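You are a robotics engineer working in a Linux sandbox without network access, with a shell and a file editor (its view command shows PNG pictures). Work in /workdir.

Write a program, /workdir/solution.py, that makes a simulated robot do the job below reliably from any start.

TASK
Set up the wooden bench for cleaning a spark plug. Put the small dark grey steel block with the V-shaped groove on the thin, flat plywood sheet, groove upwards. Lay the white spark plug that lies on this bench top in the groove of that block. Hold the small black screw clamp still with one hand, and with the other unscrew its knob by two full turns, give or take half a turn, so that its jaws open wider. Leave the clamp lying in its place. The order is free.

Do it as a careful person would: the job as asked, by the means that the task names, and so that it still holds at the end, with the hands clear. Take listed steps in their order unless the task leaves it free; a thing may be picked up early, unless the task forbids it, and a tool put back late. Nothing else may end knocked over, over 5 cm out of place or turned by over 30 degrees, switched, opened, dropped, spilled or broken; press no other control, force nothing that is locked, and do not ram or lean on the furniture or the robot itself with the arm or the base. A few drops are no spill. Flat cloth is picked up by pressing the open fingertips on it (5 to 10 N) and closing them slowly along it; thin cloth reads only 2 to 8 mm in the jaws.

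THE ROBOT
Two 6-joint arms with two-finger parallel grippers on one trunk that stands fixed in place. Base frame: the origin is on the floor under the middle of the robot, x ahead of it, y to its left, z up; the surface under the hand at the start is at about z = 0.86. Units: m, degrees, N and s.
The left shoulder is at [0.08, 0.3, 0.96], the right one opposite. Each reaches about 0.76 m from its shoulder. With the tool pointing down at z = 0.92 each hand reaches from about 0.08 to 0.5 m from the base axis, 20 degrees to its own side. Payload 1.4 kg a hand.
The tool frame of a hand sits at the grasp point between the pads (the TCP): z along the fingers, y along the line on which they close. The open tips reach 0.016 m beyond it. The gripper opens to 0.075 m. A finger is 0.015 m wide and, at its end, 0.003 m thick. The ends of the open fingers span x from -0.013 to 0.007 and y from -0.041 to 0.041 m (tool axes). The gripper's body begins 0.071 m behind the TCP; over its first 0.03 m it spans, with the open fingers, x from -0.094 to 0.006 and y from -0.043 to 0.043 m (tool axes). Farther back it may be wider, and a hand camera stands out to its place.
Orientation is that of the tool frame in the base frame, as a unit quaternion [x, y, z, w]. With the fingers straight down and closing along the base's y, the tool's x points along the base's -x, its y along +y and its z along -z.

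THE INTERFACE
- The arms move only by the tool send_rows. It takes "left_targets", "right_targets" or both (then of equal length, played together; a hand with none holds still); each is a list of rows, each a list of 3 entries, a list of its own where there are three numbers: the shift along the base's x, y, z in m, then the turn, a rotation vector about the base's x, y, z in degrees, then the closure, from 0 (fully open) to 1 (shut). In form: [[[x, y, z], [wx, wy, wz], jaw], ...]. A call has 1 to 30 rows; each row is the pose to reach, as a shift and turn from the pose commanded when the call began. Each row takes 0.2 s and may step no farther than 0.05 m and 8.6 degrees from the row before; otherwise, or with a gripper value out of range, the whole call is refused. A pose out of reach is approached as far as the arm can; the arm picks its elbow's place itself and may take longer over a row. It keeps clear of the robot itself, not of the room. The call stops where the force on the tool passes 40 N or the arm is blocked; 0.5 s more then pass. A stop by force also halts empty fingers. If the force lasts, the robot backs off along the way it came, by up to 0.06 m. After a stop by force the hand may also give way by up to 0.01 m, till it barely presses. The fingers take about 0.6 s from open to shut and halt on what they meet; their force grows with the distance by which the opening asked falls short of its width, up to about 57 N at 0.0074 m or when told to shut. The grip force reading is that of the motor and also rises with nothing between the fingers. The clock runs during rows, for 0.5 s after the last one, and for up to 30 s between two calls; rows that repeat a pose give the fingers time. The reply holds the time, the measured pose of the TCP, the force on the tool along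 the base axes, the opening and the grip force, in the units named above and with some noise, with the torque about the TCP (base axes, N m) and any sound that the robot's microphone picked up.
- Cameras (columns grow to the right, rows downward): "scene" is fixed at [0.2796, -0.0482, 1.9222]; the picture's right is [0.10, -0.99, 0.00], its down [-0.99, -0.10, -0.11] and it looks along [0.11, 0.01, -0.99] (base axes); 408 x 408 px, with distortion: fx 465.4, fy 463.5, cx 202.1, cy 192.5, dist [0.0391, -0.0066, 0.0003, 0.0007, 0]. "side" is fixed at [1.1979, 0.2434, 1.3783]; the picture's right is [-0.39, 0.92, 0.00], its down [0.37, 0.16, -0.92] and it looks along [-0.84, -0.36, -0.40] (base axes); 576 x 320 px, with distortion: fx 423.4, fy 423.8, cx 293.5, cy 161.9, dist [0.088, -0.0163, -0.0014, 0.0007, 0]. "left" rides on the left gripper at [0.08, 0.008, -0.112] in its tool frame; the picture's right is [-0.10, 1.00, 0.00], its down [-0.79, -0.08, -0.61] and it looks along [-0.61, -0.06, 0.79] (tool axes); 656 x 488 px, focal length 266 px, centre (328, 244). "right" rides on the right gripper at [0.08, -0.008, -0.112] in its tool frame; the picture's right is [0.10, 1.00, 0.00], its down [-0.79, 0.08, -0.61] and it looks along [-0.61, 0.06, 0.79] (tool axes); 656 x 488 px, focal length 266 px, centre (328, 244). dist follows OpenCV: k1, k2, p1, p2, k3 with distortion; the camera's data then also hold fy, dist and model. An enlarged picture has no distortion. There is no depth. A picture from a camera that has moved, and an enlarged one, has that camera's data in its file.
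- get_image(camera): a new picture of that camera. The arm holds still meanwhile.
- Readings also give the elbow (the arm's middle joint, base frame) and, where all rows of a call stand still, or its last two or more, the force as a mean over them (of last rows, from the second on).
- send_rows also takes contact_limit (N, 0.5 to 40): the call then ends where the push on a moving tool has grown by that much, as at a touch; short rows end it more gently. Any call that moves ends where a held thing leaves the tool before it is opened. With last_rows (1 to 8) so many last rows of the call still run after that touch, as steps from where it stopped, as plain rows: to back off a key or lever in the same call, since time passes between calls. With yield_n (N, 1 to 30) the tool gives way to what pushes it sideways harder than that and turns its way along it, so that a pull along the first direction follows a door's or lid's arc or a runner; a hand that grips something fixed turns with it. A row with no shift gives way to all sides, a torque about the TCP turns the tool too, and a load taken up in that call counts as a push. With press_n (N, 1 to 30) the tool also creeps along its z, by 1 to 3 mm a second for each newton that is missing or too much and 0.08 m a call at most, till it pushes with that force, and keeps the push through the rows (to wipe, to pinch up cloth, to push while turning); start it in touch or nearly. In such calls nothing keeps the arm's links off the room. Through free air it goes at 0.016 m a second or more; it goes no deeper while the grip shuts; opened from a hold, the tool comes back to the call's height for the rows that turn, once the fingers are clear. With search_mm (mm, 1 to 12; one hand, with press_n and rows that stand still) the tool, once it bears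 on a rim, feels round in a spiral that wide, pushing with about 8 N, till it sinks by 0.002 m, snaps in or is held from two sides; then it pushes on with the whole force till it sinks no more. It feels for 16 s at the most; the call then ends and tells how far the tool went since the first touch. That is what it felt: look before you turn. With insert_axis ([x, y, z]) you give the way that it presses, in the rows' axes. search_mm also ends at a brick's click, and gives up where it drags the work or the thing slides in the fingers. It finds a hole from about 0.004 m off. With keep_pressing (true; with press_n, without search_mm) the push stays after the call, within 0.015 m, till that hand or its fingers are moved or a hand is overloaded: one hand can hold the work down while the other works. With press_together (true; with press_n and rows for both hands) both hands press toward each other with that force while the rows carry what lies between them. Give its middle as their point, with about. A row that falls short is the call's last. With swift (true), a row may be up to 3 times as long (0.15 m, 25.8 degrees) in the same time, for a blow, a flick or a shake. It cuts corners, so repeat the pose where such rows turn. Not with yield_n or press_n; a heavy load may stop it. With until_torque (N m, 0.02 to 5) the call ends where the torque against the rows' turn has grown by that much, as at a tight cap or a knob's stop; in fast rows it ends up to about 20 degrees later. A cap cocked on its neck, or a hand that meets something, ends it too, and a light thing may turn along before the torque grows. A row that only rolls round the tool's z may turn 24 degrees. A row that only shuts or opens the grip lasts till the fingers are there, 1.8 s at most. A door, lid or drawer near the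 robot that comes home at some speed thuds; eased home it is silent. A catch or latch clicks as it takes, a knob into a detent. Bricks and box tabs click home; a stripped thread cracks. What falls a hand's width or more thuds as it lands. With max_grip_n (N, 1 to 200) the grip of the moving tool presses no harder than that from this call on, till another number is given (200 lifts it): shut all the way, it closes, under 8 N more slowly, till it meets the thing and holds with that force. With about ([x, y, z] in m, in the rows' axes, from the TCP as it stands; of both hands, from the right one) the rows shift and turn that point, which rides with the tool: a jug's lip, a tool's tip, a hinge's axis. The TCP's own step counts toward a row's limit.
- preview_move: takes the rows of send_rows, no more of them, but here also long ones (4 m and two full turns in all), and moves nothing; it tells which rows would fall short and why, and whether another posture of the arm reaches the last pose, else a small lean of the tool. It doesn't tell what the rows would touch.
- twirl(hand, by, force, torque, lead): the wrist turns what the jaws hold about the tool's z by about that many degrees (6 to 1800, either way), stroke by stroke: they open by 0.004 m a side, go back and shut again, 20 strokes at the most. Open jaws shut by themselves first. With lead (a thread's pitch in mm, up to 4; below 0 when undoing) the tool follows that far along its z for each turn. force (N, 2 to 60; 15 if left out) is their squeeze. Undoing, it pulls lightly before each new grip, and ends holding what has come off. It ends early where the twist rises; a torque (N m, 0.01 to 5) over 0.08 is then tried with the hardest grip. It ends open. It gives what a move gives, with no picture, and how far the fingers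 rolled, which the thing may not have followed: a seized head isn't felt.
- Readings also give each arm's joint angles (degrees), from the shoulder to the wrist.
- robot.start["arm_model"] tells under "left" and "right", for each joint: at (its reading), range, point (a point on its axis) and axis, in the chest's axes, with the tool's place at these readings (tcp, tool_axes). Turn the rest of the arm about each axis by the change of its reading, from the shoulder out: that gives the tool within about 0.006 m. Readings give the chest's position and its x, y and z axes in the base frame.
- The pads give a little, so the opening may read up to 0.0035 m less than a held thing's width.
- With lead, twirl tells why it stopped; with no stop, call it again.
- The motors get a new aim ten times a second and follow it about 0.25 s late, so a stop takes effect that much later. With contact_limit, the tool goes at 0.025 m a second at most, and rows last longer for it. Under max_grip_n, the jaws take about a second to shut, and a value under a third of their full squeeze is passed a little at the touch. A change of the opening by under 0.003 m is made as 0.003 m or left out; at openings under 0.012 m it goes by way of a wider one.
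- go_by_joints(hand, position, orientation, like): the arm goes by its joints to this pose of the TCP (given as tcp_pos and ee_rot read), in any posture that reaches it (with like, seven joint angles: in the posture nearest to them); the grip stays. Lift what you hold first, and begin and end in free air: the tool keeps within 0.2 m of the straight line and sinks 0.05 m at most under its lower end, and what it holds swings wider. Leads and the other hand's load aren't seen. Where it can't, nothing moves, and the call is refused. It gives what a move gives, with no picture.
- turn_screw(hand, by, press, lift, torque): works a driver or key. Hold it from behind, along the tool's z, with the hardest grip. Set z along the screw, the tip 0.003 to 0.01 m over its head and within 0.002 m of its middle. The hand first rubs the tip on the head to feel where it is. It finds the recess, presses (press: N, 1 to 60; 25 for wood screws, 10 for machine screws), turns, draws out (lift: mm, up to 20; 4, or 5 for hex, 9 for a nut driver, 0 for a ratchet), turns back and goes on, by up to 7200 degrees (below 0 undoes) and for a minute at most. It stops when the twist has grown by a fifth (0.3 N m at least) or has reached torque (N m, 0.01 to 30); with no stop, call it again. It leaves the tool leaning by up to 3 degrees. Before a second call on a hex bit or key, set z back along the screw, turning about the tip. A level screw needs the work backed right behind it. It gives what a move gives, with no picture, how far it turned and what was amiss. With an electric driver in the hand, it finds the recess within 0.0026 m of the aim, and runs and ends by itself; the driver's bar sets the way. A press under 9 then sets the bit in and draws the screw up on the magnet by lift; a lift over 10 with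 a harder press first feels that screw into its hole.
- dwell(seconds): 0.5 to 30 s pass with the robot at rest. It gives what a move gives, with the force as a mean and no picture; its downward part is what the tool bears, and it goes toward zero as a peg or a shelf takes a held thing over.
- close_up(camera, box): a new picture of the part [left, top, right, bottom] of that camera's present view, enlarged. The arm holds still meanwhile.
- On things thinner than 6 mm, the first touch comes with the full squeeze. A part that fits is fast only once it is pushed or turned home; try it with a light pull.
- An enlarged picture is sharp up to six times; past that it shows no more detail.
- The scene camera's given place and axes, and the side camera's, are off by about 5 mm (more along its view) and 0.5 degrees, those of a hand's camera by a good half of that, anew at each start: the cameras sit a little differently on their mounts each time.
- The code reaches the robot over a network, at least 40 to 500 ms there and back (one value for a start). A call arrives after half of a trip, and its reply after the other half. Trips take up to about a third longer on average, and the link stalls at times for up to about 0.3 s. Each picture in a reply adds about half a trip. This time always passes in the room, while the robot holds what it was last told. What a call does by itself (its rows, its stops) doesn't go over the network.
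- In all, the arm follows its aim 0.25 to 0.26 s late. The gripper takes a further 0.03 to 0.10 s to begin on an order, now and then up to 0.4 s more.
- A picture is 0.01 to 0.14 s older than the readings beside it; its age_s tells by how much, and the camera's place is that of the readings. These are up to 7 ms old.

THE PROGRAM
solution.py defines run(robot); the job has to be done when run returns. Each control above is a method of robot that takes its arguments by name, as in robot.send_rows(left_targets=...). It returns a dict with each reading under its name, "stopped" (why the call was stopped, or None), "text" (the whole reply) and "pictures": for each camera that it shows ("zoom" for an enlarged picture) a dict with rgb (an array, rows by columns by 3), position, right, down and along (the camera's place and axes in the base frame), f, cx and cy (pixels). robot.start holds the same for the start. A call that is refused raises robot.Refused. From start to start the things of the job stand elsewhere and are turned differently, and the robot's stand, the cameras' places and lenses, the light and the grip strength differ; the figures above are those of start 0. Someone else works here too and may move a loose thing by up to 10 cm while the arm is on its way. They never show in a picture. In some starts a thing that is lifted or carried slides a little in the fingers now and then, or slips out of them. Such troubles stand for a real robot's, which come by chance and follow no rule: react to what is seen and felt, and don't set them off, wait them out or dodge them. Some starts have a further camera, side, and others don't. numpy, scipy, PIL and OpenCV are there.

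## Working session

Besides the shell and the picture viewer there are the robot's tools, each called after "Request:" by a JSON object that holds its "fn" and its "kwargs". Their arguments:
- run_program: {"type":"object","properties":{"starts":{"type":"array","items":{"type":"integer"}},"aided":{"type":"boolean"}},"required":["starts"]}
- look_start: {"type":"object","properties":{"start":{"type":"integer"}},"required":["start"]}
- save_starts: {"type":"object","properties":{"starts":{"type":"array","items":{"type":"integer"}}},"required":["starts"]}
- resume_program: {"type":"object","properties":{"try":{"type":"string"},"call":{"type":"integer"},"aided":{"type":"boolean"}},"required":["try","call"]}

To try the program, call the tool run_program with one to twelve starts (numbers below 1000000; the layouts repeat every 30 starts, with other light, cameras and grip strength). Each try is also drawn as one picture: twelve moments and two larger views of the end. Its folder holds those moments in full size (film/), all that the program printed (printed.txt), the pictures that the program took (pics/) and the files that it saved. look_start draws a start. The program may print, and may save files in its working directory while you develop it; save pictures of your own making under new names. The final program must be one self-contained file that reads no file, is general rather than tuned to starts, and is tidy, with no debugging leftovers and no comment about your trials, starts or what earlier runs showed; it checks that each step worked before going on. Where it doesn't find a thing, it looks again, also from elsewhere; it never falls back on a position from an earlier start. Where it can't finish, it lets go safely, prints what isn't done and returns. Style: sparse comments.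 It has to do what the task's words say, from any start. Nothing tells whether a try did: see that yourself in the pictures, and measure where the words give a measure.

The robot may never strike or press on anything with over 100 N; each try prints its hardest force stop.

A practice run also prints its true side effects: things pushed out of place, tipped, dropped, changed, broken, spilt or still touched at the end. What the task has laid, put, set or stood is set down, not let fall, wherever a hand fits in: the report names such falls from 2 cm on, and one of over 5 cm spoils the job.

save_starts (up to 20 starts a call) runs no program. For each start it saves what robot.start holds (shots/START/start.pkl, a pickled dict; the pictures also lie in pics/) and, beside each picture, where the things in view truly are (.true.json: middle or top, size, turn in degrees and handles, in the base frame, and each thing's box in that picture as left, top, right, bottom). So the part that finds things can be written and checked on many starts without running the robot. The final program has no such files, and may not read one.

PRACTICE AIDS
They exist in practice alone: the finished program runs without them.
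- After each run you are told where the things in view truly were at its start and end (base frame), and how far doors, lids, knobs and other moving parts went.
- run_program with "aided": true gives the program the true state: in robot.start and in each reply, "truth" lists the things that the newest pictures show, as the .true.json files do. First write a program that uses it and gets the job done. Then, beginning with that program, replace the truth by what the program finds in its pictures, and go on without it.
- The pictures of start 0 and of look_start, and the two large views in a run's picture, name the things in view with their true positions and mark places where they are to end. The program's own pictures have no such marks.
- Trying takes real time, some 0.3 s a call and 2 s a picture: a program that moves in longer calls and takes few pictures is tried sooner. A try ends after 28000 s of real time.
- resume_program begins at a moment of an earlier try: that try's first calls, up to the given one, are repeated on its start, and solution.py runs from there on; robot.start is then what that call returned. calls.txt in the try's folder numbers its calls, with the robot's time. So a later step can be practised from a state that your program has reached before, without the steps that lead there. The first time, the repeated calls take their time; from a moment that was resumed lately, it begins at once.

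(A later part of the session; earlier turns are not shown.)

```bash
cd /workdir && cat src/a_geom.py src/b_shapes.py src/c_vision.py src/d_chain.py
```

```text
"""Set a bench up for cleaning a spark plug: V-block onto the plywood, plug into its groove,
and the screw clamp opened by two turns."""
import itertools
from contextlib import suppress
from typing import NamedTuple

import cv2
import numpy as np
from scipy.spatial import ConvexHull
from scipy.spatial.transform import Rotation

MM = 0.001
UP = np.array([0.0, 0.0, 1.0])


class Failed(Exception):
    """A step could not be done."""


# ---------------------------------------------------------------- poses (4 x 4 matrices)

def unit(v):
    v = np.asarray(v, float)
    return v / np.maximum(np.linalg.norm(v, axis=-1, keepdims=True), 1e-12)


def pose(position=(0, 0, 0), rotation=None):
    T = np.eye(4)
    T[:3, 3] = position
    if rotation is not None:
        T[:3, :3] = rotation
    return T


def turn(rotvec):
    return cv2.Rodrigues(np.asarray(rotvec, float))[0]


def rotvec(R):
    return Rotation.from_matrix(R[:3, :3]).as_rotvec()


def spin(axis, degrees):
    return pose(rotation=turn(np.eye(3)['xyz'.index(axis)] * np.radians(degrees)))


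def shift(x=0.0, y=0.0, z=0.0):
    return pose((x, y, z))


def inverse(T):
    return pose(-T[:3, :3].T @ T[:3, 3], T[:3, :3].T)


def apply(T, points):
    return np.asarray(points) @ T[:3, :3].T + T[:3, 3]


def nudged(T, step):
    """T shifted by step[:3] and turned about its own origin by step[3:], both in the outer axes."""
    return pose(T[:3, 3] + step[:3], turn(step[3:]) @ T[:3, :3])


def difference(A, B):
    """The step that nudges B to A."""
    return np.r_[A[:3, 3] - B[:3, 3], rotvec(A[:3, :3] @ B[:3, :3].T)]


def all_nudged(poses, steps):
    return [nudged(T, step) for T, step in zip(poses, steps.reshape(-1, 6))]


def differences(these, those):
    return np.concatenate([difference(A, B) for A, B in zip(these, those)])


def distance(A, B):
    """Metres and degrees between two poses."""
    step = difference(A, B)
    return np.linalg.norm(step[:3]), np.degrees(np.linalg.norm(step[3:]))


def heading(T):
    return np.degrees(np.arctan2(T[1, 0], T[0, 0]))


def tilt(T):
    return np.degrees(np.arccos(np.clip(T[2, 2], -1, 1)))


def skew(v):
    return np.array([[0, -v[2], v[1]], [v[2], 0, -v[0]], [-v[1], v[0], 0]])


# ---------------------------------------------------------------- shapes (drawn in mm)

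DARK, WHITE, SHINY, STEEL = range(4)


def bevelled_box(low, high, bevel, steps=1):
    low, high = np.array(low, float), np.array(high, float)
    ways = [w for w in itertools.product(range(steps + 1), repeat=3) if sum(w) == steps]
    return np.array([np.where(side, high - bevel, low + bevel) + (2 * np.array(side) - 1) * bevel * way
                     for side in itertools.product((0, 1), repeat=3) for way in unit(ways)])


def rod(profile, sides=16, y=0.0, phase=0.0):
    """Rings of (x, radius) round an axis along x."""
    angles = np.radians(phase) + np.arange(sides) * 2 * np.pi / sides
    return np.array([[x, y + r * np.cos(a), r * np.sin(a)] for x, r in profile for a in angles])


class Shape:
    """Convex parts (corners, tone, whether creases show) with points sampled along their edges.

    error is how far the real edges may lie from the drawn ones."""

    def __init__(self, parts, spacing=2.0, error=0.3):
        self.hulls, self.error, rows = [], error, []
        for corners, tone, creased in parts:
            hull = ConvexHull(corners)
            faces = hull.equations
            self.hulls.append(np.unique(faces.round(5), axis=0) * [1, 1, 1, MM])
            for i, neighbours in enumerate(hull.neighbors):
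                for j in neighbours[neighbours > i]:
                    bend = faces[i, :3] @ faces[j, :3]
                    if bend > 0.9999:
                        continue
                    a, b = corners[np.intersect1d(hull.simplices[i], hull.simplices[j])]
                    count = max(1, round(np.linalg.norm(b - a) / spacing))
                    rows += [np.r_[(a + (b - a) * (k + 0.5) / count) * MM, unit(b - a), faces[i, :3],
                                   faces[j, :3], tone, creased and bend < 0.87] for k in range(count)]
        rows = np.array(rows)
        for a, b in ((6, 9), (9, 6)):
            outside = rows[:, a:a + 3]
            inward = unit(outside * (outside * rows[:, b:b + 3]).sum(1, keepdims=True) - rows[:, b:b + 3])
            probes = np.c_[rows[:, :3] + 0.1 * MM * (outside + inward), np.ones(len(rows))]
            rows = rows[np.all([(probes @ hull.T).max(1) > 0 for hull in self.hulls], 0)]
        self.points, self.along, self.face_a, self.face_b = (rows[:, k:k + 3] for k in (0, 3, 6, 9))
        self.tone, self.creased = rows[:, 12].astype(int), rows[:, 13] > 0
        self.corners = np.vstack([part[0] for part in parts]) * MM

    def hit(self, eye, targets, reach=1.0):
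        """Whether the rays from the eye meet the shape within reach times the way to the targets."""
        rays, met = targets - eye, np.zeros(len(targets), bool)
        for hull in self.hulls:
            gap, rate = hull[:, :3] @ eye + hull[:, 3], rays @ hull[:, :3].T
            at = -gap / np.where(np.abs(rate) < 1e-12, 1e-12, rate)
            enter = np.where(rate < 0, at, 0).max(1)
            met |= enter < np.minimum(np.where(rate >= 0, at, np.inf).min(1), reach)
        return met

    def edges(self, eye, up):
        """The edge points seen from the eye: places, outward directions, tones, and which are outline."""
        sight = unit(eye - self.points)
        front_a, front_b = (self.face_a * sight).sum(1) > 0, (self.face_b * sight).sum(1) > 0
        keep = np.flatnonzero((front_a != front_b) | (front_a & self.creased))
        points, a, b, front_a, front_b, tone = (v[keep] for v in (self.points, self.face_a, self.face_b,
                                                                  front_a, front_b, self.tone))
        # Steel looks grey where it faces up; its other faces mirror the bench.
        grey_a, grey_b = (front & (tone == STEEL) & (face @ up > 0.5) for front, face in ((front_a, a), (front_b, b)))
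        ridge = front_a & front_b & (grey_a != grey_b)
        out = unit(np.cross(self.along[keep], sight[keep]))
        away = np.where(ridge[:, None], (b - a) * np.where(grey_a, 1, -1)[:, None], a + b)
        out *= np.where((out * away).sum(1) < 0, -1, 1)[:, None]
        seen = ~self.hit(eye, points + 0.2 * MM * unit(a + b))
        outline = ridge | (front_a != front_b) & ~self.hit(eye, points + 0.7 * MM * out, np.inf)
        tone = np.where(outline, np.where((tone == STEEL) & (grey_a == grey_b), DARK, tone), SHINY)
        return points[seen], out[seen], tone[seen], outline[seen]


BENCH_Z = 0.86
SHEET_SIZE = np.array([285, 205, 6]) * MM
BLOCK_SIZE = np.array([50, 22, 26]) * MM
STAND_SIZE = np.array([160, 75, 75]) * MM
BED_HEIGHT = 28.5 * MM
SCREW_Y, KNOB_END, PITCH = 27 * MM, -83 * MM, 3 * MM

# The block and the sheet have their origin in the middle of the foot; the groove runs along x.
BLOCK = Shape([(np.array([[x, s * y, z] for x in (-25, 25) for y, z in ((0, 0), (11, 0), (11, 26), (0, 15))]), STEEL, True)
               for s in (-1, 1)], 1.5)
SHEET = Shape([(bevelled_box((-142.5, -102.5, 0), (142.5, 102.5, 6), 0.3), WHITE, False)], 6, 1.0)
# The plug has its origin in the middle of the hexagon; x points to the terminal.
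PLUG = Shape([(rod([(-26, 6.2), (-8.5, 6.2)]), DARK, False),
              (rod([(-8.5, 9.2), (-7.5, 10.4), (7.5, 10.4), (8.5, 9.2)], 6), SHINY, True),
              (rod([(8.5, 5.7), (41.5, 5.6)]), WHITE, False),
              (rod([(41.5, 2.5), (48.5, 2.5)]), SHINY, False)], 1.5)
# The clamp has its origin in the middle of the frame; the knob is at -x.
FRAME = Shape([(bevelled_box((-55, -37, -9), (55, -21, 9), 2.8), DARK, True),
               (bevelled_box((-55, -21, -9), (-39, 37, 9), 2.8), DARK, True),
               (bevelled_box((41, -21, -9), (55, 37, 9), 2.8), DARK, True),
               (rod([(-58, 4.2), (3, 4.2)], y=27), DARK, False)])
SCREW = Shape([(rod([(-83, 7.6), (-82, 8.5), (-60, 8.5), (-59, 7.6)], y=27), DARK, False),
               (rod([(14.5, 7), (15.5, 8), (19.5, 8), (20.5, 7)], y=27), SHINY, False)], 1.0)
STAND = Shape([(bevelled_box((-80, -37.5, 0), (80, 37.5, 75), 8, 4), WHITE, False)], 4, 1.0)

# A finger's cross-sections in the tool's axes: z, least x, greatest x, thickness.
FINGER = np.array([(16, -4, 4, 2), (14, -6.8, 5.8, 2.7), (5, -12.5, 6, 4.4), (-7, -20.5, 6, 6.3), (-20, -29.5, 6, 9),
                   (-38, -43, 6.5, 14), (-55, -70, 6.5, 22), (-56, -90, 6.5, 22), (-71, -90, 6.5, 22)])


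def finger_parts(width, count=len(FINGER) - 1, grown=0.0):
    return [np.array([[x, side * (width / MM / 2 + y), z + grown * (z > 15)] for z, least, most, thick in FINGER[k:k + 2]
                      for x in (least - grown, most + grown) for y in (-grown, thick + grown)])
            for side in (-1, 1) for k in range(count)]


FINGER_TIPS = Shape([(part, DARK, False) for part in finger_parts(0.075, 4)], 1.0)
HAND_BODY = [bevelled_box((-96, -48, -102), (9, 48, -69), 1), bevelled_box((-98, -32, -215), (-12, 32, -100), 8)]


# ---------------------------------------------------------------- pictures

CONTRAST = {DARK: np.float32([0.6, 0.4, 0]), WHITE: np.float32([0, -0.3, -0.7]), STEEL: np.float32([1.2, 0, -0.8])}

WARMTH = np.float32([1, 0, -1])


class View:
    """A picture without distortion, and its camera's pose (x right, y down, z along)."""

    def __init__(self, picture, camera=None):
        self.f, self.centre = picture['f'], np.array([picture['cx'], picture['cy']])
        self.rgb = picture['rgb']
        if 'dist' in picture:
            lens = np.array([[self.f, 0, self.centre[0]], [0, picture['fy'], self.centre[1]], [0, 0, 1]])
            ideal = lens.copy()
            ideal[1, 1] = self.f
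            self.rgb = cv2.undistort(self.rgb, lens, np.asarray(picture['dist'], float), None, ideal)
        axes = np.array([picture['right'], picture['down'], picture['along']]).T
        self.pose = pose(picture['position'], Rotation.from_matrix(axes).as_matrix())
        self.size = np.array(self.rgb.shape[1::-1])
        self.level = np.log(self.rgb.astype(np.float32) + 25)
        self.covered = np.zeros(self.rgb.shape[:2], np.uint8)
        self.camera, self.cache = camera, {}

    def pixels(self, points):
        """Pixels of points that are given in the camera's axes."""
        return self.centre - 0.5 + self.f * points[..., :2] / np.maximum(points[..., 2:], 1e-3)

    def levelled(self, camera, middle, radius, grain):
        """What the camera at that pose shows round a point, redrawn as if it looked straight down."""
        eye, count = camera[:3, 3], int(radius / grain)
        steps = (np.arange(2 * count) + 0.5 - count) * grain
        across, down = np.meshgrid(steps, steps)
        points = apply(inverse(camera), middle + np.stack([across, -down, 0 * down], -1))
        at = self.pixels(points).astype(np.float32)
        rgb = cv2.remap(self.rgb, at[..., 0], at[..., 1], cv2.INTER_LINEAR, borderMode=cv2.BORDER_REPLICATE)
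        view = View(dict(rgb=rgb, f=(eye[2] - middle[2]) / grain, position=eye,
                         cx=count + (eye[0] - middle[0]) / grain, cy=count - (eye[1] - middle[1]) / grain,
                         right=(1, 0, 0), down=(0, -1, 0), along=(0, 0, -1)))
        view.covered[~(self.shows(at.reshape(-1, 2)).reshape(across.shape) & (points[..., 2] > 0.02))] = 1
        return view

    def cover(self, corners):
        """Mark what a convex body (camera's axes) hides."""
        corners = corners[corners[:, 2] > 0.015]
        if len(corners) >= 3:
            at = np.clip(self.pixels(corners), -20000, 20000).round().astype(np.int32)
            cv2.fillConvexPoly(self.covered, cv2.convexHull(at), 1)

    def shows(self, pixels, margin=3):
        inside = ((pixels >= margin) & (pixels < self.size - 1 - margin)).all(-1)
        u, v = np.clip(pixels, 0, self.size - 1).astype(int).T
        return inside & (self.covered[v, u] == 0)

    def slopes(self, blur):
        if blur not in self.cache:
            smooth = cv2.GaussianBlur(self.level, (0, 0), blur)
            self.cache[blur] = [cv2.Sobel(smooth, -1, 1 - k, k, scale=blur * 2.5 / 8) for k in (0, 1)]
        return self.cache[blur]

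    def edges(self, shape, T, screens=()):
        """The edges of a shape at T (camera's axes), behind screens that are (shape, pose) too."""
        points, out, tones, outline = shape.edges(inverse(T)[:3, 3], (self.pose @ T)[2, :3])
        points, out = apply(T, points), out @ T[:3, :3].T
        free = points[:, 2] > 0.02
        for other, place in screens:
            back = inverse(place)
            free &= ~other.hit(back[:3, 3], apply(back, points), 1 - 1.5 * MM / max(T[2, 3], 0.05))
        at = self.pixels(points)
        return Edges(points, at, unit(self.pixels(points + 0.1 * MM * out) - at), tones, outline, free)


class Edges(NamedTuple):
    points: np.ndarray
    pixels: np.ndarray
    normals: np.ndarray
    tones: np.ndarray
    outline: np.ndarray
    free: np.ndarray

    def only(self, keep):
        return Edges(*(values[keep] for values in self))


class Group:
    """Shapes that are fitted together, and fixed screens (shape, pose) that may hide them."""

    def __init__(self, view, shapes, screens=()):
        self.view, self.shapes, self.screens = view, shapes, list(screens)

    def edges(self, poses):
        placed = list(zip(self.shapes, poses))
        return [self.view.edges(*one, placed[:k] + placed[k + 1:] + self.screens) for k, one in enumerate(placed)]

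    def outline(self, poses):
        edges = Edges(*map(np.concatenate, zip(*self.edges(poses))))
        return edges.only(edges.outline & edges.free)

    def agreement(self, poses):
        """For each shape: how well the picture shows its outline (0 to 1), and the share of it that is in sight."""
        results = []
        for whole in self.edges(poses):
            edges = whole.only(self.view.shows(whole.pixels) & whole.outline & whole.free)
            if len(edges.points) < 10:
                results.append((0.0, 0.0))
                continue
            pixel = self.view.f * MM / edges.points[:, 2].mean()
            steps = np.linspace(-1, 1, 5) * max(0.8, 0.4 * pixel)
            strength = profiles(self.view, edges, steps, 1.0 if pixel < 3 else 1.5)[0].max(1)
            results.append((strength.mean(), len(edges.points) / whole.outline.sum()))
        return np.array(results).T

    def fit(self, poses, priors, covariance, reaches):
        """Refine the poses so that the edges meet the picture's, searching the given mm to each side.

        priors and covariance tell what is expected. Returns the poses and their covariance."""
        stiffness = known = np.linalg.inv(covariance)
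        for reach in reaches:
            clues = [(slice(6 * k, 6 * k + 6), Clues(self.view, shape, T, edges, reach))
                     for k, (shape, T, edges) in enumerate(zip(self.shapes, poses, self.edges(poses)))
                     if (self.view.shows(edges.pixels) & edges.free).sum() >= 10]
            step, drawn = np.zeros(len(known)), stiffness @ differences(priors, poses)
            for soft in (0.8, 0.6, 0.45):
                known, pull = stiffness.copy(), drawn.copy()
                for slot, clue in clues:
                    firmness, force = clue.weigh(step[slot], soft)
                    known[slot, slot] += firmness
                    pull[slot] += force
                step = np.linalg.solve(known, pull)
            poses = all_nudged(poses, step)
        return poses, np.linalg.inv(known)


def edge_strength(across, along, tone):
    """0 to 1: how much the slopes across and along an edge look like the rim of a part with that tone."""
    size = np.sqrt((across ** 2).mean(-1))
    clean = size ** 2 / (size ** 2 + 3 * (along ** 2).mean(-1) + 1e-8)
    if tone != SHINY:
        size = np.maximum(across @ CONTRAST[tone], 0)
    return clean * size / (size + 0.1)


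def profiles(view, edges, steps, blur):
    """Edge strength and plain contrast at the given steps along each normal."""
    normals, tones = edges.normals, edges.tones
    where = (edges.pixels[:, None] + normals[:, None] * steps[:, None]).astype(np.float32)
    du, dv = (cv2.remap(s, where[..., 0], where[..., 1], cv2.INTER_LINEAR) for s in view.slopes(blur))
    nu, nv = normals[:, None, :1], normals[:, None, 1:]
    across, along = du * nu + dv * nv, du * nv - dv * nu
    strength = np.zeros(across.shape[:2])
    for tone in np.unique(tones):
        strength[tones == tone] = edge_strength(across[tones == tone], along[tones == tone], tone)
    return strength, np.sqrt((across ** 2).sum(-1))


class Clues:
    """Where the picture has edges near those of a shape at T, and how these move with the pose."""

    def __init__(self, view, shape, T, edges, reach):
        edges = edges.only(view.shows(edges.pixels) & edges.free)
        points, normals = edges.points, edges.normals
        pixel = view.f * MM / points[:, 2].mean()
        self.width = width = max(reach * pixel, 1.2)
        steps = np.linspace(-1.6, 1.6, 25) * width
        strength, contrast = profiles(view, edges, steps, 1.0 if width < 6 else 1.5 if width < 12 else 2.5)
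        before, here, after = contrast[:, :-2], contrast[:, 1:-1], contrast[:, 2:]
        self.merit = strength[:, 1:-1] * ((here >= before) & (here > after))
        self.places = steps[1:-1] + (steps[1] - steps[0]) * np.clip(
            0.5 * (before - after) / np.minimum(before - 2 * here + after, -1e-9), -0.5, 0.5)
        lever = np.c_[normals, -(normals * points[:, :2]).sum(1) / points[:, 2]] * view.f / points[:, 2:]
        self.rate = np.c_[lever, np.cross(points - T[:3, 3], lever)]
        error = max(0.12 * width, shape.error * pixel, 0.4)
        self.trust = np.where(edges.outline, 1, 0.4) * min(0.3, 25 / len(points)) / error ** 2
        self.swell = edges.outline * max(shape.error * pixel, 0.3)

    def weigh(self, step, soft):
        """The normal equations once the pose has made that step. The whole outline may be swollen or shrunk."""
        votes = self.merit ** 2 * np.exp(-0.5 * ((self.places - (self.rate @ step)[:, None]) / (soft * self.width)) ** 2)
        total = votes.sum(1)
        weight, aim = self.trust * total / (total + 0.1), (votes * self.places).sum(1) / (total + 1e-9)
        shared = weight * self.swell
        weighed = self.rate.T * weight - np.outer(self.rate.T @ shared, shared) / (shared @ self.swell + 1)
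        return weighed @ self.rate, weighed @ aim


def on_wood(view, edges):
    """The share of a small shape's outline that has warm wood outside it and a solid of its own tone inside."""
    depths, tones = np.array([2.5, -2.5, -5, -8])[:, None, None] * MM, edges.tones
    places = edges.pixels + edges.normals * view.f * depths / edges.points[:, 2:]
    use = view.shows(places.reshape(-1, 2)).reshape(4, -1).all(0) & (tones != SHINY)
    if use.sum() < 10:
        return 0.0
    if 'wood' not in view.cache:
        view.cache['wood'] = np.percentile(view.level[view.covered == 0][::7] @ WARMTH, 75), cv2.blur(view.level, (3, 3))
    wood, smooth = view.cache['wood']
    levels = smooth[tuple(places[:, use].round().astype(int).T[::-1])]
    contrast = ((levels[:, :1] - levels[:, 1:]) * np.array([CONTRAST[tone] for tone in tones[use]])[:, None]).sum(2)
    return np.mean((levels[:, 0] @ WARMTH > 0.45 * wood) * np.clip(contrast.min(1) / 0.2, 0, 1))


def search(view, outlines, radius, count, cell=1.0):
    """Slide the outlines over the picture by radius pixels at most, in steps of cell pixels.

    Returns the best as (score, the outline's number, pixel shift)."""
    size = np.round(view.size / cell).astype(int)
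    scale = size / view.size
    small = cv2.GaussianBlur(cv2.resize(view.level, tuple(size), interpolation=cv2.INTER_AREA), (0, 0), 0.7)
    du, dv = (cv2.Sobel(small, -1, 1 - k, k, scale=0.3) for k in (0, 1))
    hidden = cv2.resize(view.covered, tuple(size), interpolation=cv2.INTER_NEAREST) > 0
    span = int(min(radius / cell, size.max())) + 1
    maps, found = {}, []

    def strength(tone, way):
        if (tone, way) not in maps:
            nu, nv = np.float32(np.cos(way * np.pi / 12)), np.float32(np.sin(way * np.pi / 12))
            plain = edge_strength(du * nu + dv * nv, du * nv - dv * nu, tone)
            wide = 0.5 * (plain + cv2.dilate(plain, np.ones((3, 3), np.uint8)))
            wide = np.where(hidden, 0.2, wide - 0.7 * cv2.blur(plain, (15, 15))).astype(np.float32)
            maps[tone, way] = np.pad(wide, 2 * span, constant_values=0.15)
        return maps[tone, way]

    for number, (_, at, normals, tones, _, _) in enumerate(outlines):
        cells = np.round((at + 0.5) * scale - 0.5).astype(int) + span
        use = np.flatnonzero(((cells >= 0) & (cells < size + 2 * span)).all(1))
        if len(use) < 10:
            continue
        use = use[np.linspace(0, len(use) - 1, min(len(use), 150)).astype(int)]
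        ways = np.round(np.arctan2(normals[:, 1], normals[:, 0]) * 12 / np.pi).astype(int) % 24
        score = np.zeros((2 * span + 1, 2 * span + 1), np.float32)
        for k in use:
            u, v = cells[k]
            score += strength(tones[k], ways[k])[v:v + 2 * span + 1, u:u + 2 * span + 1]
        for _ in range(2):
            v, u = np.unravel_index(score.argmax(), score.shape)
            found.append((score[v, u] / len(use), number, (np.array([u, v]) - span) / scale))
            score[max(0, v - 6):v + 7, max(0, u - 6):u + 7] = -np.inf
    return sorted(found, key=lambda f: -f[0])[:count]


# ---------------------------------------------------------------- kinematics

class Chain:
    """An arm's six joints; the methods take and give batches."""

    def __init__(self, start, hand):
        model, chest = start['arm_model'][hand], np.array(start['chest position'])
        self.real = [k for k, axis in enumerate(model['axis']) if np.linalg.norm(axis) > 0.5]
        self.zero = np.radians(model['at'])[self.real]
        self.axes = unit(np.array(model['axis'])[self.real])
        self.points = np.array(model['point'])[self.real] + chest
        self.low, self.high = np.radians(model['range'])[self.real].T
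        self.tool = pose(model['tcp'] + chest, Rotation.from_matrix(np.transpose(model['tool_axes'])).as_matrix())
        self.skews = [skew(axis) for axis in self.axes]
        fifth, sixth = apply(inverse(self.tool), self.points[4:])
        self.wrist = np.r_[sixth[:2], fifth[2], 1]
        joints = np.vstack([self.points[1:4], (self.tool @ self.wrist)[:3]])
        self.length = np.linalg.norm(np.diff(joints, axis=0), axis=1).sum()

    def forward(self, q):
        """Tool poses, joint places and joint axes."""
        q = np.atleast_2d(q) - self.zero
        R, t = np.tile(np.eye(3), (len(q), 1, 1)), np.zeros((len(q), 3))
        points, axes = [], []
        for angle, point, axis, K in zip(q.T, self.points, self.axes, self.skews):
            points.append(R @ point + t)
            axes.append(R @ axis)
            R = R @ (np.eye(3) + np.sin(angle)[:, None, None] * K + (1 - np.cos(angle))[:, None, None] * (K @ K))
            t = points[-1] - R @ point
        T = np.tile(np.eye(4), (len(q), 1, 1))
        T[:, :3, :3], T[:, :3, 3] = R, t
        return T @ self.tool, np.stack(points, 1), np.stack(axes, 1)

    def pose(self, q):
        return self.forward(q)[0][0]

    def solve(self, targets, seed=None, margin=0.0, offset=0.0):
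        """Joint angles for the tool poses, and which of them are reached with the margin to every limit."""
        targets = np.reshape(targets, (-1, 4, 4))
        if seed is None:
            seed = self.guess(targets)
        q = np.broadcast_to(seed, (len(targets), 6)).copy()
        todo = np.arange(len(q))
        for _ in range(30):
            T, points, axes = self.forward(q[todo])
            twist = Rotation.from_matrix(targets[todo, :3, :3] @ T[:, :3, :3].transpose(0, 2, 1)).as_rotvec()
            miss = np.c_[targets[todo, :3, 3] - T[:, :3, 3], 0.2 * twist]
            far = np.linalg.norm(miss, axis=1) > 2e-5
            J = np.concatenate([np.cross(axes, T[:, None, :3, 3] - points), 0.2 * axes], 2)[far]
            todo = todo[far]
            if not len(todo):
                break
            step = np.linalg.solve(J @ J.transpose(0, 2, 1) + 2e-5 * np.eye(6), J @ miss[far, :, None])[..., 0]
            step *= np.minimum(1, 0.5 / np.abs(step).max(1, keepdims=True))
            q[todo] = np.clip(q[todo] + step, self.low + offset + margin, self.high + offset - margin)
        reached = np.ones(len(q), bool)
        reached[todo] = False
        return q, reached

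    def near(self, targets):
        """A quick test that rules out poses which are far out of reach."""
        away = (targets @ self.wrist)[..., :3] - self.points[1]
        return (np.linalg.norm(away, axis=-1) < self.length) & ((unit(away) * targets[..., :3, 0]).sum(-1) < 0.7)

    def guess(self, targets):
        """Seeds with the elbow up and the shoulder turned towards the wrist."""
        away = (targets @ self.wrist)[:, :3] - self.points[0]
        q = np.tile(np.radians([0, 30, 80, 40, 90, 0]), (len(targets), 1))
        q[:, 0] = np.arctan2(away[:, 1], away[:, 0]) * self.axes[0, 2]
        T = self.forward(q)[0]
        local = T[:, :3, :3].transpose(0, 2, 1) @ targets[:, :3, :3]
        roll = np.arctan2(local[:, 1, 0] - local[:, 0, 1], local[:, 0, 0] + local[:, 1, 1])
        q[:, 5] = np.clip(roll * np.sign(self.axes[5] @ self.tool[:3, 2]), -1.9, 1.9)
        return q
```

```bash
cd /workdir && cat src/e_belief.py src/f_room.py src/g_arm.py
```

```text
# ---------------------------------------------------------------- what is believed

HANDS = ('left', 'right')
MOUNTS = {hand: pose((0.08, 0.008 * side, -0.112),
                     Rotation.from_euler('ZX', [90 + 5.6 * side, -37.75], degrees=True).as_matrix())
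          for hand, side in zip(HANDS, (1, -1))}
SHAPES = dict(block=BLOCK, sheet=SHEET, plug=PLUG, clamp=FRAME, screw=SCREW, stand=STAND)
SMALL = ('block', 'plug')


def spread(mm, degrees):
    return np.r_[np.broadcast_to(mm, 3) * MM, np.radians(np.broadcast_to(degrees, 3))]


PLAY = spread(1.1, 0.3)
LYING = spread((6, 6, 0.4), (0.3, 0.3, 6))


class Belief:
    """A Kalman filter over the errors of the cameras and arms and the poses of the things.

    A thing's pose is kept in the axes of its parent: the room (None), a hand or another thing."""

    def __init__(self, chains):
        self.chains, self.anchors, self.parents = chains, {}, {}
        spreads = {camera: spread(7, 0.6) for camera in ('scene', 'side')}
        for hand in HANDS:
            spreads[hand, 'joints'] = np.radians([0.8, 0.8, 0.8, 3, 2.5, 2.5])
            spreads[hand, 'base'] = spread(12, 0.5)
            spreads[hand, 'mount'] = spread(3.5, 0.3)
            spreads[hand, 'play'] = PLAY
        spreads.update({name: np.zeros(6) for name in SHAPES})
        self.slots = {key: slice(6 * k, 6 * k + 6) for k, key in enumerate(spreads)}
        self.x = np.zeros(6 * len(spreads))
        self.P = np.diag(np.concatenate(list(spreads.values())) ** 2)
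        self.at_first = self.P.copy()
        self.q = {hand: chains[hand].zero for hand in HANDS}
        self.last_look = dict(self.q)

    def __getitem__(self, key):
        return self.x[self.slots[key]]

    def __contains__(self, name):
        return name in self.anchors

    def base(self, hand):
        pivot = shift(0.45, 0, 0.9)
        return nudged(pivot, self[hand, 'base']) @ inverse(pivot)

    def tool(self, hand):
        """Where the hand truly is."""
        return nudged(self.base(hand) @ self.chains[hand].pose(self.q[hand] + self[hand, 'joints']), self[hand, 'play'])

    def bodies(self, hand, q):
        """True tool poses and joint places for a batch of joint readings."""
        T, points, _ = self.chains[hand].forward(q + self[hand, 'joints'])
        T = self.base(hand) @ T
        T[:, :3, 3] += self[hand, 'play'][:3]
        T[:, :3, :3] = turn(self[hand, 'play'][3:]) @ T[:, :3, :3]
        return T, apply(self.base(hand), points)

    def solve(self, hand, targets, seed=None, margin=np.radians(6)):
        """The joint readings at which the hand truly is at the targets, and which are reached."""
        T, errors = np.array(targets).reshape(-1, 4, 4), self[hand, 'joints']
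        T[:, :3, 3] -= self[hand, 'play'][:3]
        T[:, :3, :3] = turn(-self[hand, 'play'][3:]) @ T[:, :3, :3]
        q, reached = self.chains[hand].solve(inverse(self.base(hand)) @ T, None if seed is None else seed + errors,
                                             margin, errors)
        return q - errors, reached

    def place(self, name):
        """The pose of a thing or a hand in the room."""
        if name is None:
            return np.eye(4)
        if name in HANDS:
            return self.tool(name)
        return self.place(self.parents[name]) @ self.local(name)

    def local(self, name):
        return nudged(self.anchors[name], self[name])

    def camera(self, view):
        if view.camera in HANDS:
            return self.tool(view.camera) @ nudged(MOUNTS[view.camera], self[view.camera, 'mount'])
        return nudged(view.pose, self[view.camera])

    def put(self, name, T, sigma, parent=None):
        """Start anew with a thing, at a pose in its parent's axes."""
        slot = self.slots[name]
        self.anchors[name], self.parents[name] = T, parent
        self.x[slot] = self.P[slot] = self.P[:, slot] = 0
        self.P[slot, slot] = np.diag(sigma ** 2)

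    def forget(self, name):
        self.anchors.pop(name, None)

    def loosen(self, name, sigma):
        slot = self.slots[name]
        self.P[slot, slot] += np.diag(sigma ** 2)

    def distrust(self):
        """After a mishap, be open to correcting the arms and cameras again."""
        self.P += 0.05 * self.at_first

    def note_look(self, hand):
        """The play in the joints changes as the arm moves."""
        moved = np.degrees(np.abs(self.q[hand] - self.last_look[hand]).max())
        keep = 0.5 * (np.exp(-moved / 25) + np.exp(-moved))
        slot = self.slots[hand, 'play']
        self.x[slot] *= keep
        self.P[slot] *= keep
        self.P[:, slot] *= keep
        self.loosen((hand, 'play'), PLAY * np.sqrt(1 - keep ** 2))
        self.last_look[hand] = self.q[hand]

    def expect(self, view, names):
        """The poses of things or hands in the view's axes, their slopes over the state, and their covariance."""
        def seen():
            back = inverse(self.camera(view))
            return [back @ self.place(name) for name in names]

        poses, slopes, links = seen(), np.zeros((6 * len(names), len(self.x))), {view.camera, *names}
        for _ in range(2):
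            links |= {self.parents.get(link) for link in links}
        for key, slot in self.slots.items():
            for k in range(slot.start, slot.stop) if (key if isinstance(key, str) else key[0]) in links else ():
                self.x[k] += 1e-5
                slopes[:, k] = differences(seen(), poses) / 1e-5
                self.x[k] -= 1e-5
        return poses, slopes, slopes @ self.P @ slopes.T + np.diag(np.tile(spread(0.12, 0.08), len(names)) ** 2)

    def doubt(self, view, name):
        """How far across a view a thing may be from where it is expected (one sigma, m)."""
        return np.sqrt(np.linalg.eigvalsh(self.expect(view, [name])[2][:2, :2])[-1])

    def inside_sheet(self, T):
        """How far a pose lies within the sheet's outline."""
        if 'sheet' not in self:
            return -np.inf
        return (SHEET_SIZE / 2 - np.abs(apply(inverse(self.place('sheet')), T[:3, 3])))[:2].min()

    def supported(self, name, T):
        """A pose on the bench, raised where the block or the sheet lies under it."""
        if name == 'plug' and 'block' in self:
            block = self.place('block')
            if (np.abs(apply(inverse(block), T[:3, 3])) < BLOCK_SIZE / 2 + 5 * MM)[:2].all():
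                return shift(z=block[2, 3] + BED_HEIGHT - T[2, 3]) @ T
        return shift(z=SHEET_SIZE[2] * (name in SMALL and self.inside_sheet(T) > 0)) @ T

    def learn(self, expected, poses, covariance):
        """Take in a fit that began from what expect gave."""
        priors, slopes, before = expected
        gain = self.P @ slopes.T @ np.linalg.inv(before)
        self.x += gain @ differences(poses, priors)
        self.P -= gain @ (before - covariance) @ gain.T
        self.P = (self.P + self.P.T) / 2


# ---------------------------------------------------------------- keeping clear

# Balls that fill a finger (z, the x of each, offset from the pad, radius) and the rest of a hand, in mm.
FINGER_BALLS = np.array([(x, y, z, r) for z, xs, y, r in (
    (14, (-4, 4), 1.5, 2), (5, (-9, 3), 2, 3), (-7, (-17, 2), 3, 4), (-20, (-25, -12, 1), 4, 5),
    (-34, (-34, -17, -1), 6, 7), (-48, (-48, -25, -3), 9, 10), (-63, (-80, -55, -30, -5), 11, 12)) for x in xs])
HAND_BALLS = np.array([(x, y, -85, 18) for x in (-78, -44, -10) for y in (-30, 0, 30)] +
                      [(-44, 0, -118, 32), (-44, 0, -150, 32), (-44, 0, -185, 36), (-80, 0, -108, 20),
                       (15, 0, -122, 12), (48, 0, -122, 12), (84, 0, -119, 24)])
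TIPS = 9


def hand_balls(width):
    """Centres and radii in the tool's axes; the fingertips' come first."""
    fingers = [(x, side * (width / MM / 2 + y), z, r) for x, y, z, r in FINGER_BALLS for side in (-1, 1)]
    balls = np.vstack([fingers, HAND_BALLS]) * MM
    return balls[:, :3], balls[:, 3]


def arm_balls(belief, hand, q, width):
    """Centres (a batch) and radii of the balls that fill a hand and its arm."""
    T, joints = belief.bodies(hand, np.atleast_2d(q))
    centres, radii = hand_balls(width)
    centres = centres @ T[:, :3, :3].transpose(0, 2, 1) + T[:, None, :3, 3]
    links = [joints[:, a] + (joints[:, a + 1] - joints[:, a]) * s
             for a, steps in ((1, (0.3, 0.65)), (2, (0, 0.2, 0.4, 0.6, 0.8)), (3, (0, 1))) for s in steps]
    return np.concatenate([centres, np.stack(links, 1)], 1), np.r_[radii, [0.045] * len(links)]


def box_round(T, corners):
    low, high = corners.min(0), corners.max(0)
    return T @ pose((low + high) / 2), (high - low) / 2


def box_distance(box, points):
    T, half = box
    out = np.abs(apply(inverse(T), points)) - half
    return np.linalg.norm(np.maximum(out, 0), axis=-1) + np.minimum(out.max(-1), 0)


class Room:
    """The obstacles for one hand, as they are believed to stand now."""

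    def __init__(self, belief, hand, without=(), other=None):
        """other: joint readings and opening of the other arm, if it is to be minded."""
        self.belief, self.hand = belief, hand
        boxes = {name: box_round(belief.place(name), shape.corners) for name, shape in SHAPES.items()
                 if name in belief and name not in without and belief.parents[name] not in HANDS}
        self.sheet, self.boxes = boxes.pop('sheet', None), list(boxes.values())
        # Tall tools stand along the back of the bench and lean over it; the robot's own shelf is behind.
        back = belief.place('stand')[0, 3] if 'stand' in belief else 0.5
        for low, high in (((back + 0.08, -1, 0.8), (2, 1, 1.1)), ((back + 0.04, -1, 0.99), (2, 0.2, 1.1)),
                          ((-0.2, -0.45, 0.7), (0.19, 0.45, 0.9))):
            self.boxes.append(box_round(np.eye(4), np.array([low, high])))
        self.other = None
        if other is not None:
            centres, radii = arm_balls(belief, HANDS[hand == 'left'], *other)
            self.other = centres[0], radii

    def heights(self, points):
        """How far the points are above the bench and the sheet."""
        gaps = points[..., 2] - BENCH_Z
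        return gaps if self.sheet is None else np.minimum(gaps, box_distance(self.sheet, points))

    def distances(self, points):
        """How far the points are from all that stands on the bench, and from the other arm."""
        gaps = np.min([box_distance(box, points) for box in self.boxes], 0)
        if self.other is not None:
            others, sizes = self.other
            squares = (points ** 2).sum(-1)[..., None] - 2 * points @ others.T + (others ** 2).sum(-1)
            gaps = np.minimum(gaps, (np.sqrt(np.maximum(squares, 0)) - sizes).min(-1))
        return gaps

    def clearance(self, q, width, grazing=False, touching=False):
        """The least gap round the arm. grazing: its fingertips may meet the bench; touching: anything."""
        centres, radii = arm_balls(self.belief, self.hand, q, width)
        tips = np.arange(len(radii)) < 2 * TIPS
        return (np.minimum(self.heights(centres) + tips * (grazing or touching), self.distances(centres) + tips * touching)
                - radii).min(1)

    def route(self, start, goal, width):
        """Joint waypoints from start to goal through free air (two random trees that meet)."""
        ends = np.array([start, goal])
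        tight = np.minimum(self.clearance(ends, width) - 3 * MM, 25 * MM)

        def free(a, b):
            q = np.linspace(a, b, 2 + int(np.abs(b - a).max() / 0.03))
            need = np.minimum((tight + 0.08 * np.abs(q[:, None] - ends).max(2)).min(1), 25 * MM)
            return (self.clearance(q, width) > need).all()

        random, chain = np.random.default_rng(0), self.belief.chains[self.hand]
        low = np.maximum(ends.min(0) - 0.6, chain.low + 0.1)
        high = np.minimum(ends.max(0) + 0.6, chain.high - 0.1)
        trees = [[[start]], [[goal]]]
        for count in range(800):
            grown, facing = trees[count % 2], trees[1 - count % 2]
            aim = random.uniform(low, high)
            branch = min(grown, key=lambda path: np.linalg.norm(path[-1] - aim))
            if count:
                node = branch[-1] + unit(aim - branch[-1]) * random.uniform(0.1, 0.7)
                node = np.clip(node, np.minimum(low, branch[-1]), np.maximum(high, branch[-1]))
                if not free(branch[-1], node):
                    continue
                branch = branch + [node]
                grown.append(branch)
            meeting = min(facing, key=lambda path: np.linalg.norm(path[-1] - branch[-1]))
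            if free(branch[-1], meeting[-1]):
                path = (branch + meeting[::-1])[::1 - 2 * (count % 2)]
                break
        else:
            raise Failed(f'the {self.hand} arm finds no free way')
        for _ in range(60 if len(path) > 2 else 0):
            i, j = np.sort(random.choice(len(path) - 1, 2, replace=False))
            a, b = (path[k] + (path[k + 1] - path[k]) * random.uniform() for k in (i, j))
            if free(a, b):
                path = path[:i + 1] + [a, b] + path[j + 1:]


# ---------------------------------------------------------------- moving an arm

OPEN = 0.075
STICTION = np.radians([0.15, 0.6, 0.3, 0.28, 0.22, 0.18])


class Arm:
    """Moves a soft arm along joint paths, leading each joint by its sag and its friction."""

    def __init__(self, robot, belief, hand):
        self.robot, self.belief, self.hand, self.chain = robot, belief, hand, belief.chains[hand]
        self.aim, self.sag, self.lead = self.chain.zero, np.zeros(6), np.zeros(6)
        self.asked = self.width = self.ajar = OPEN
        self.other = None

    @property
    def q(self):
        return self.belief.q[self.hand]

    @property
    def tool(self):
        return self.belief.tool(self.hand)

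    def locate(self, T, seed):
        self.belief.q[self.hand] = self.chain.solve(T, seed, -0.1)[0][0]

    def read(self, reply):
        self.width = reply[f'{self.hand}_width']
        self.reading = pose(reply[f'{self.hand}_tcp_pos'], Rotation.from_quat(reply[f'{self.hand}_ee_rot']).as_matrix())
        self.locate(self.reading, np.radians(reply[f'{self.hand}_joint angles'])[self.chain.real])

    def paced(self, path, pace):
        """Joint angles for the rows along a path, eased in and out."""
        fine = np.vstack([np.linspace(a, b, 1 + int(np.abs(b - a).max() / 0.03), endpoint=False)
                          for a, b in zip(path, path[1:])] + [path[-1]])
        T = self.chain.forward(fine)[0]
        turns = Rotation.from_matrix(T[1:, :3, :3] @ T[:-1, :3, :3].transpose(0, 2, 1)).magnitude()
        steps = np.max([np.linalg.norm(np.diff(T[:, :3, 3], axis=0), axis=1) / 0.03, turns / np.radians(6),
                        np.abs(np.diff(fine, axis=0)).max(1) / np.radians(7)], 0)
        length = np.r_[0, np.cumsum(steps + 1e-9)] / pace
        ramp = min(2.0, length[-1] / 2)
        count = int(length[-1] + ramp) + 2
        speed = np.minimum(np.minimum(np.arange(count) + 1, count - 0.5 - np.arange(count)), 3)
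        return np.array([np.interp(np.cumsum(speed) / speed.sum() * length[-1], length, joint) for joint in fine.T]).T

    def send(self, aims, **options):
        """Play commanded joint angles as rows. Raises Failed where the robot stops them."""
        while len(aims):
            begin = self.chain.pose(self.aim)
            steps = np.array([difference(T, begin) for T in self.chain.forward(aims[:30])[0]])
            count = np.argmax(np.r_[np.linalg.norm(steps[:, 3:], axis=1), np.pi] > 2.5)
            rows = [[step[:3].tolist(), np.degrees(step[3:]).tolist(), 1 - self.asked / OPEN] for step in steps[:count]]
            try:
                reply = self.robot.send_rows(**{f'{self.hand}_targets': rows}, **options)
            except self.robot.Refused as refusal:
                raise Failed(f'a move of the {self.hand} arm was refused: {refusal}')
            self.aim, aims = aims[count - 1], aims[count:]
            self.read(reply)
            self.other.read(reply)
            if reply['stopped']:
                self.aim, self.lead = self.q + self.sag, np.zeros(6)
                raise Failed(f"the {self.hand} arm was stopped: {reply['stopped']}")

    def follow(self, path, pace=1.0, free=True, **options):
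        """Go along joint waypoints. free: nothing is touched, so what the arm lags by is its sag."""
        points = self.paced(np.vstack([self.q, path]), pace)
        slack = self.aim - self.q - self.sag - self.lead
        aims, last = [], self.q
        for point, rest in zip(points, np.linspace(1, 0, len(points) + 1)[1:]):
            self.lead = np.clip(self.lead + 4 * (point - last), -STICTION, STICTION)
            aims.append(point + self.sag + self.lead + rest * slack)
            last = point
        self.send(np.array(aims + aims[-1:] * 3), **options)
        if free:
            self.sag = np.clip(0.3 * self.sag + 0.7 * (self.aim - self.q - self.lead), -0.02, 0.02)

    def solve(self, target):
        q, reached = self.belief.solve(self.hand, target, self.q, np.radians(2))
        if not reached.all():
            raise Failed(f'the {self.hand} arm cannot reach its pose')
        return q

    def slide(self, target, pace=0.4, free=True, **options):
        """Go straight to a pose."""
        step = difference(target, self.tool)
        self.follow(self.solve([nudged(self.tool, s * step) for s in np.linspace(0, 1, 7)[1:]]), pace, free, **options)

    def settle(self, target, within=1.2 * MM, tries=3):
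        """Creep on until the hand is at the pose."""
        for _ in range(tries):
            miss, angle = distance(target, self.tool)
            if miss < within and angle < 1.5:
                break
            step = self.solve(target)[0] - self.q
            way = np.clip(step / np.radians(0.15), -1, 1)
            loose = np.maximum(0.7 * STICTION - np.sign(step) * (self.aim - self.q - self.sag), 0)
            self.send(np.linspace(self.aim, self.aim + step + way * loose, 3)[[1, 2, 2, 2, 2]])
            self.lead = np.clip(self.aim - self.q - self.sag, -STICTION, STICTION)

    def jaws(self, width, force=200):
        self.asked = width
        self.send(np.array([self.aim] * 2), max_grip_n=force)

    def grip(self, force):
        self.ajar = self.asked
        self.jaws(0, force)

    def release(self):
        if not self.asked:
            self.jaws(self.ajar)
```

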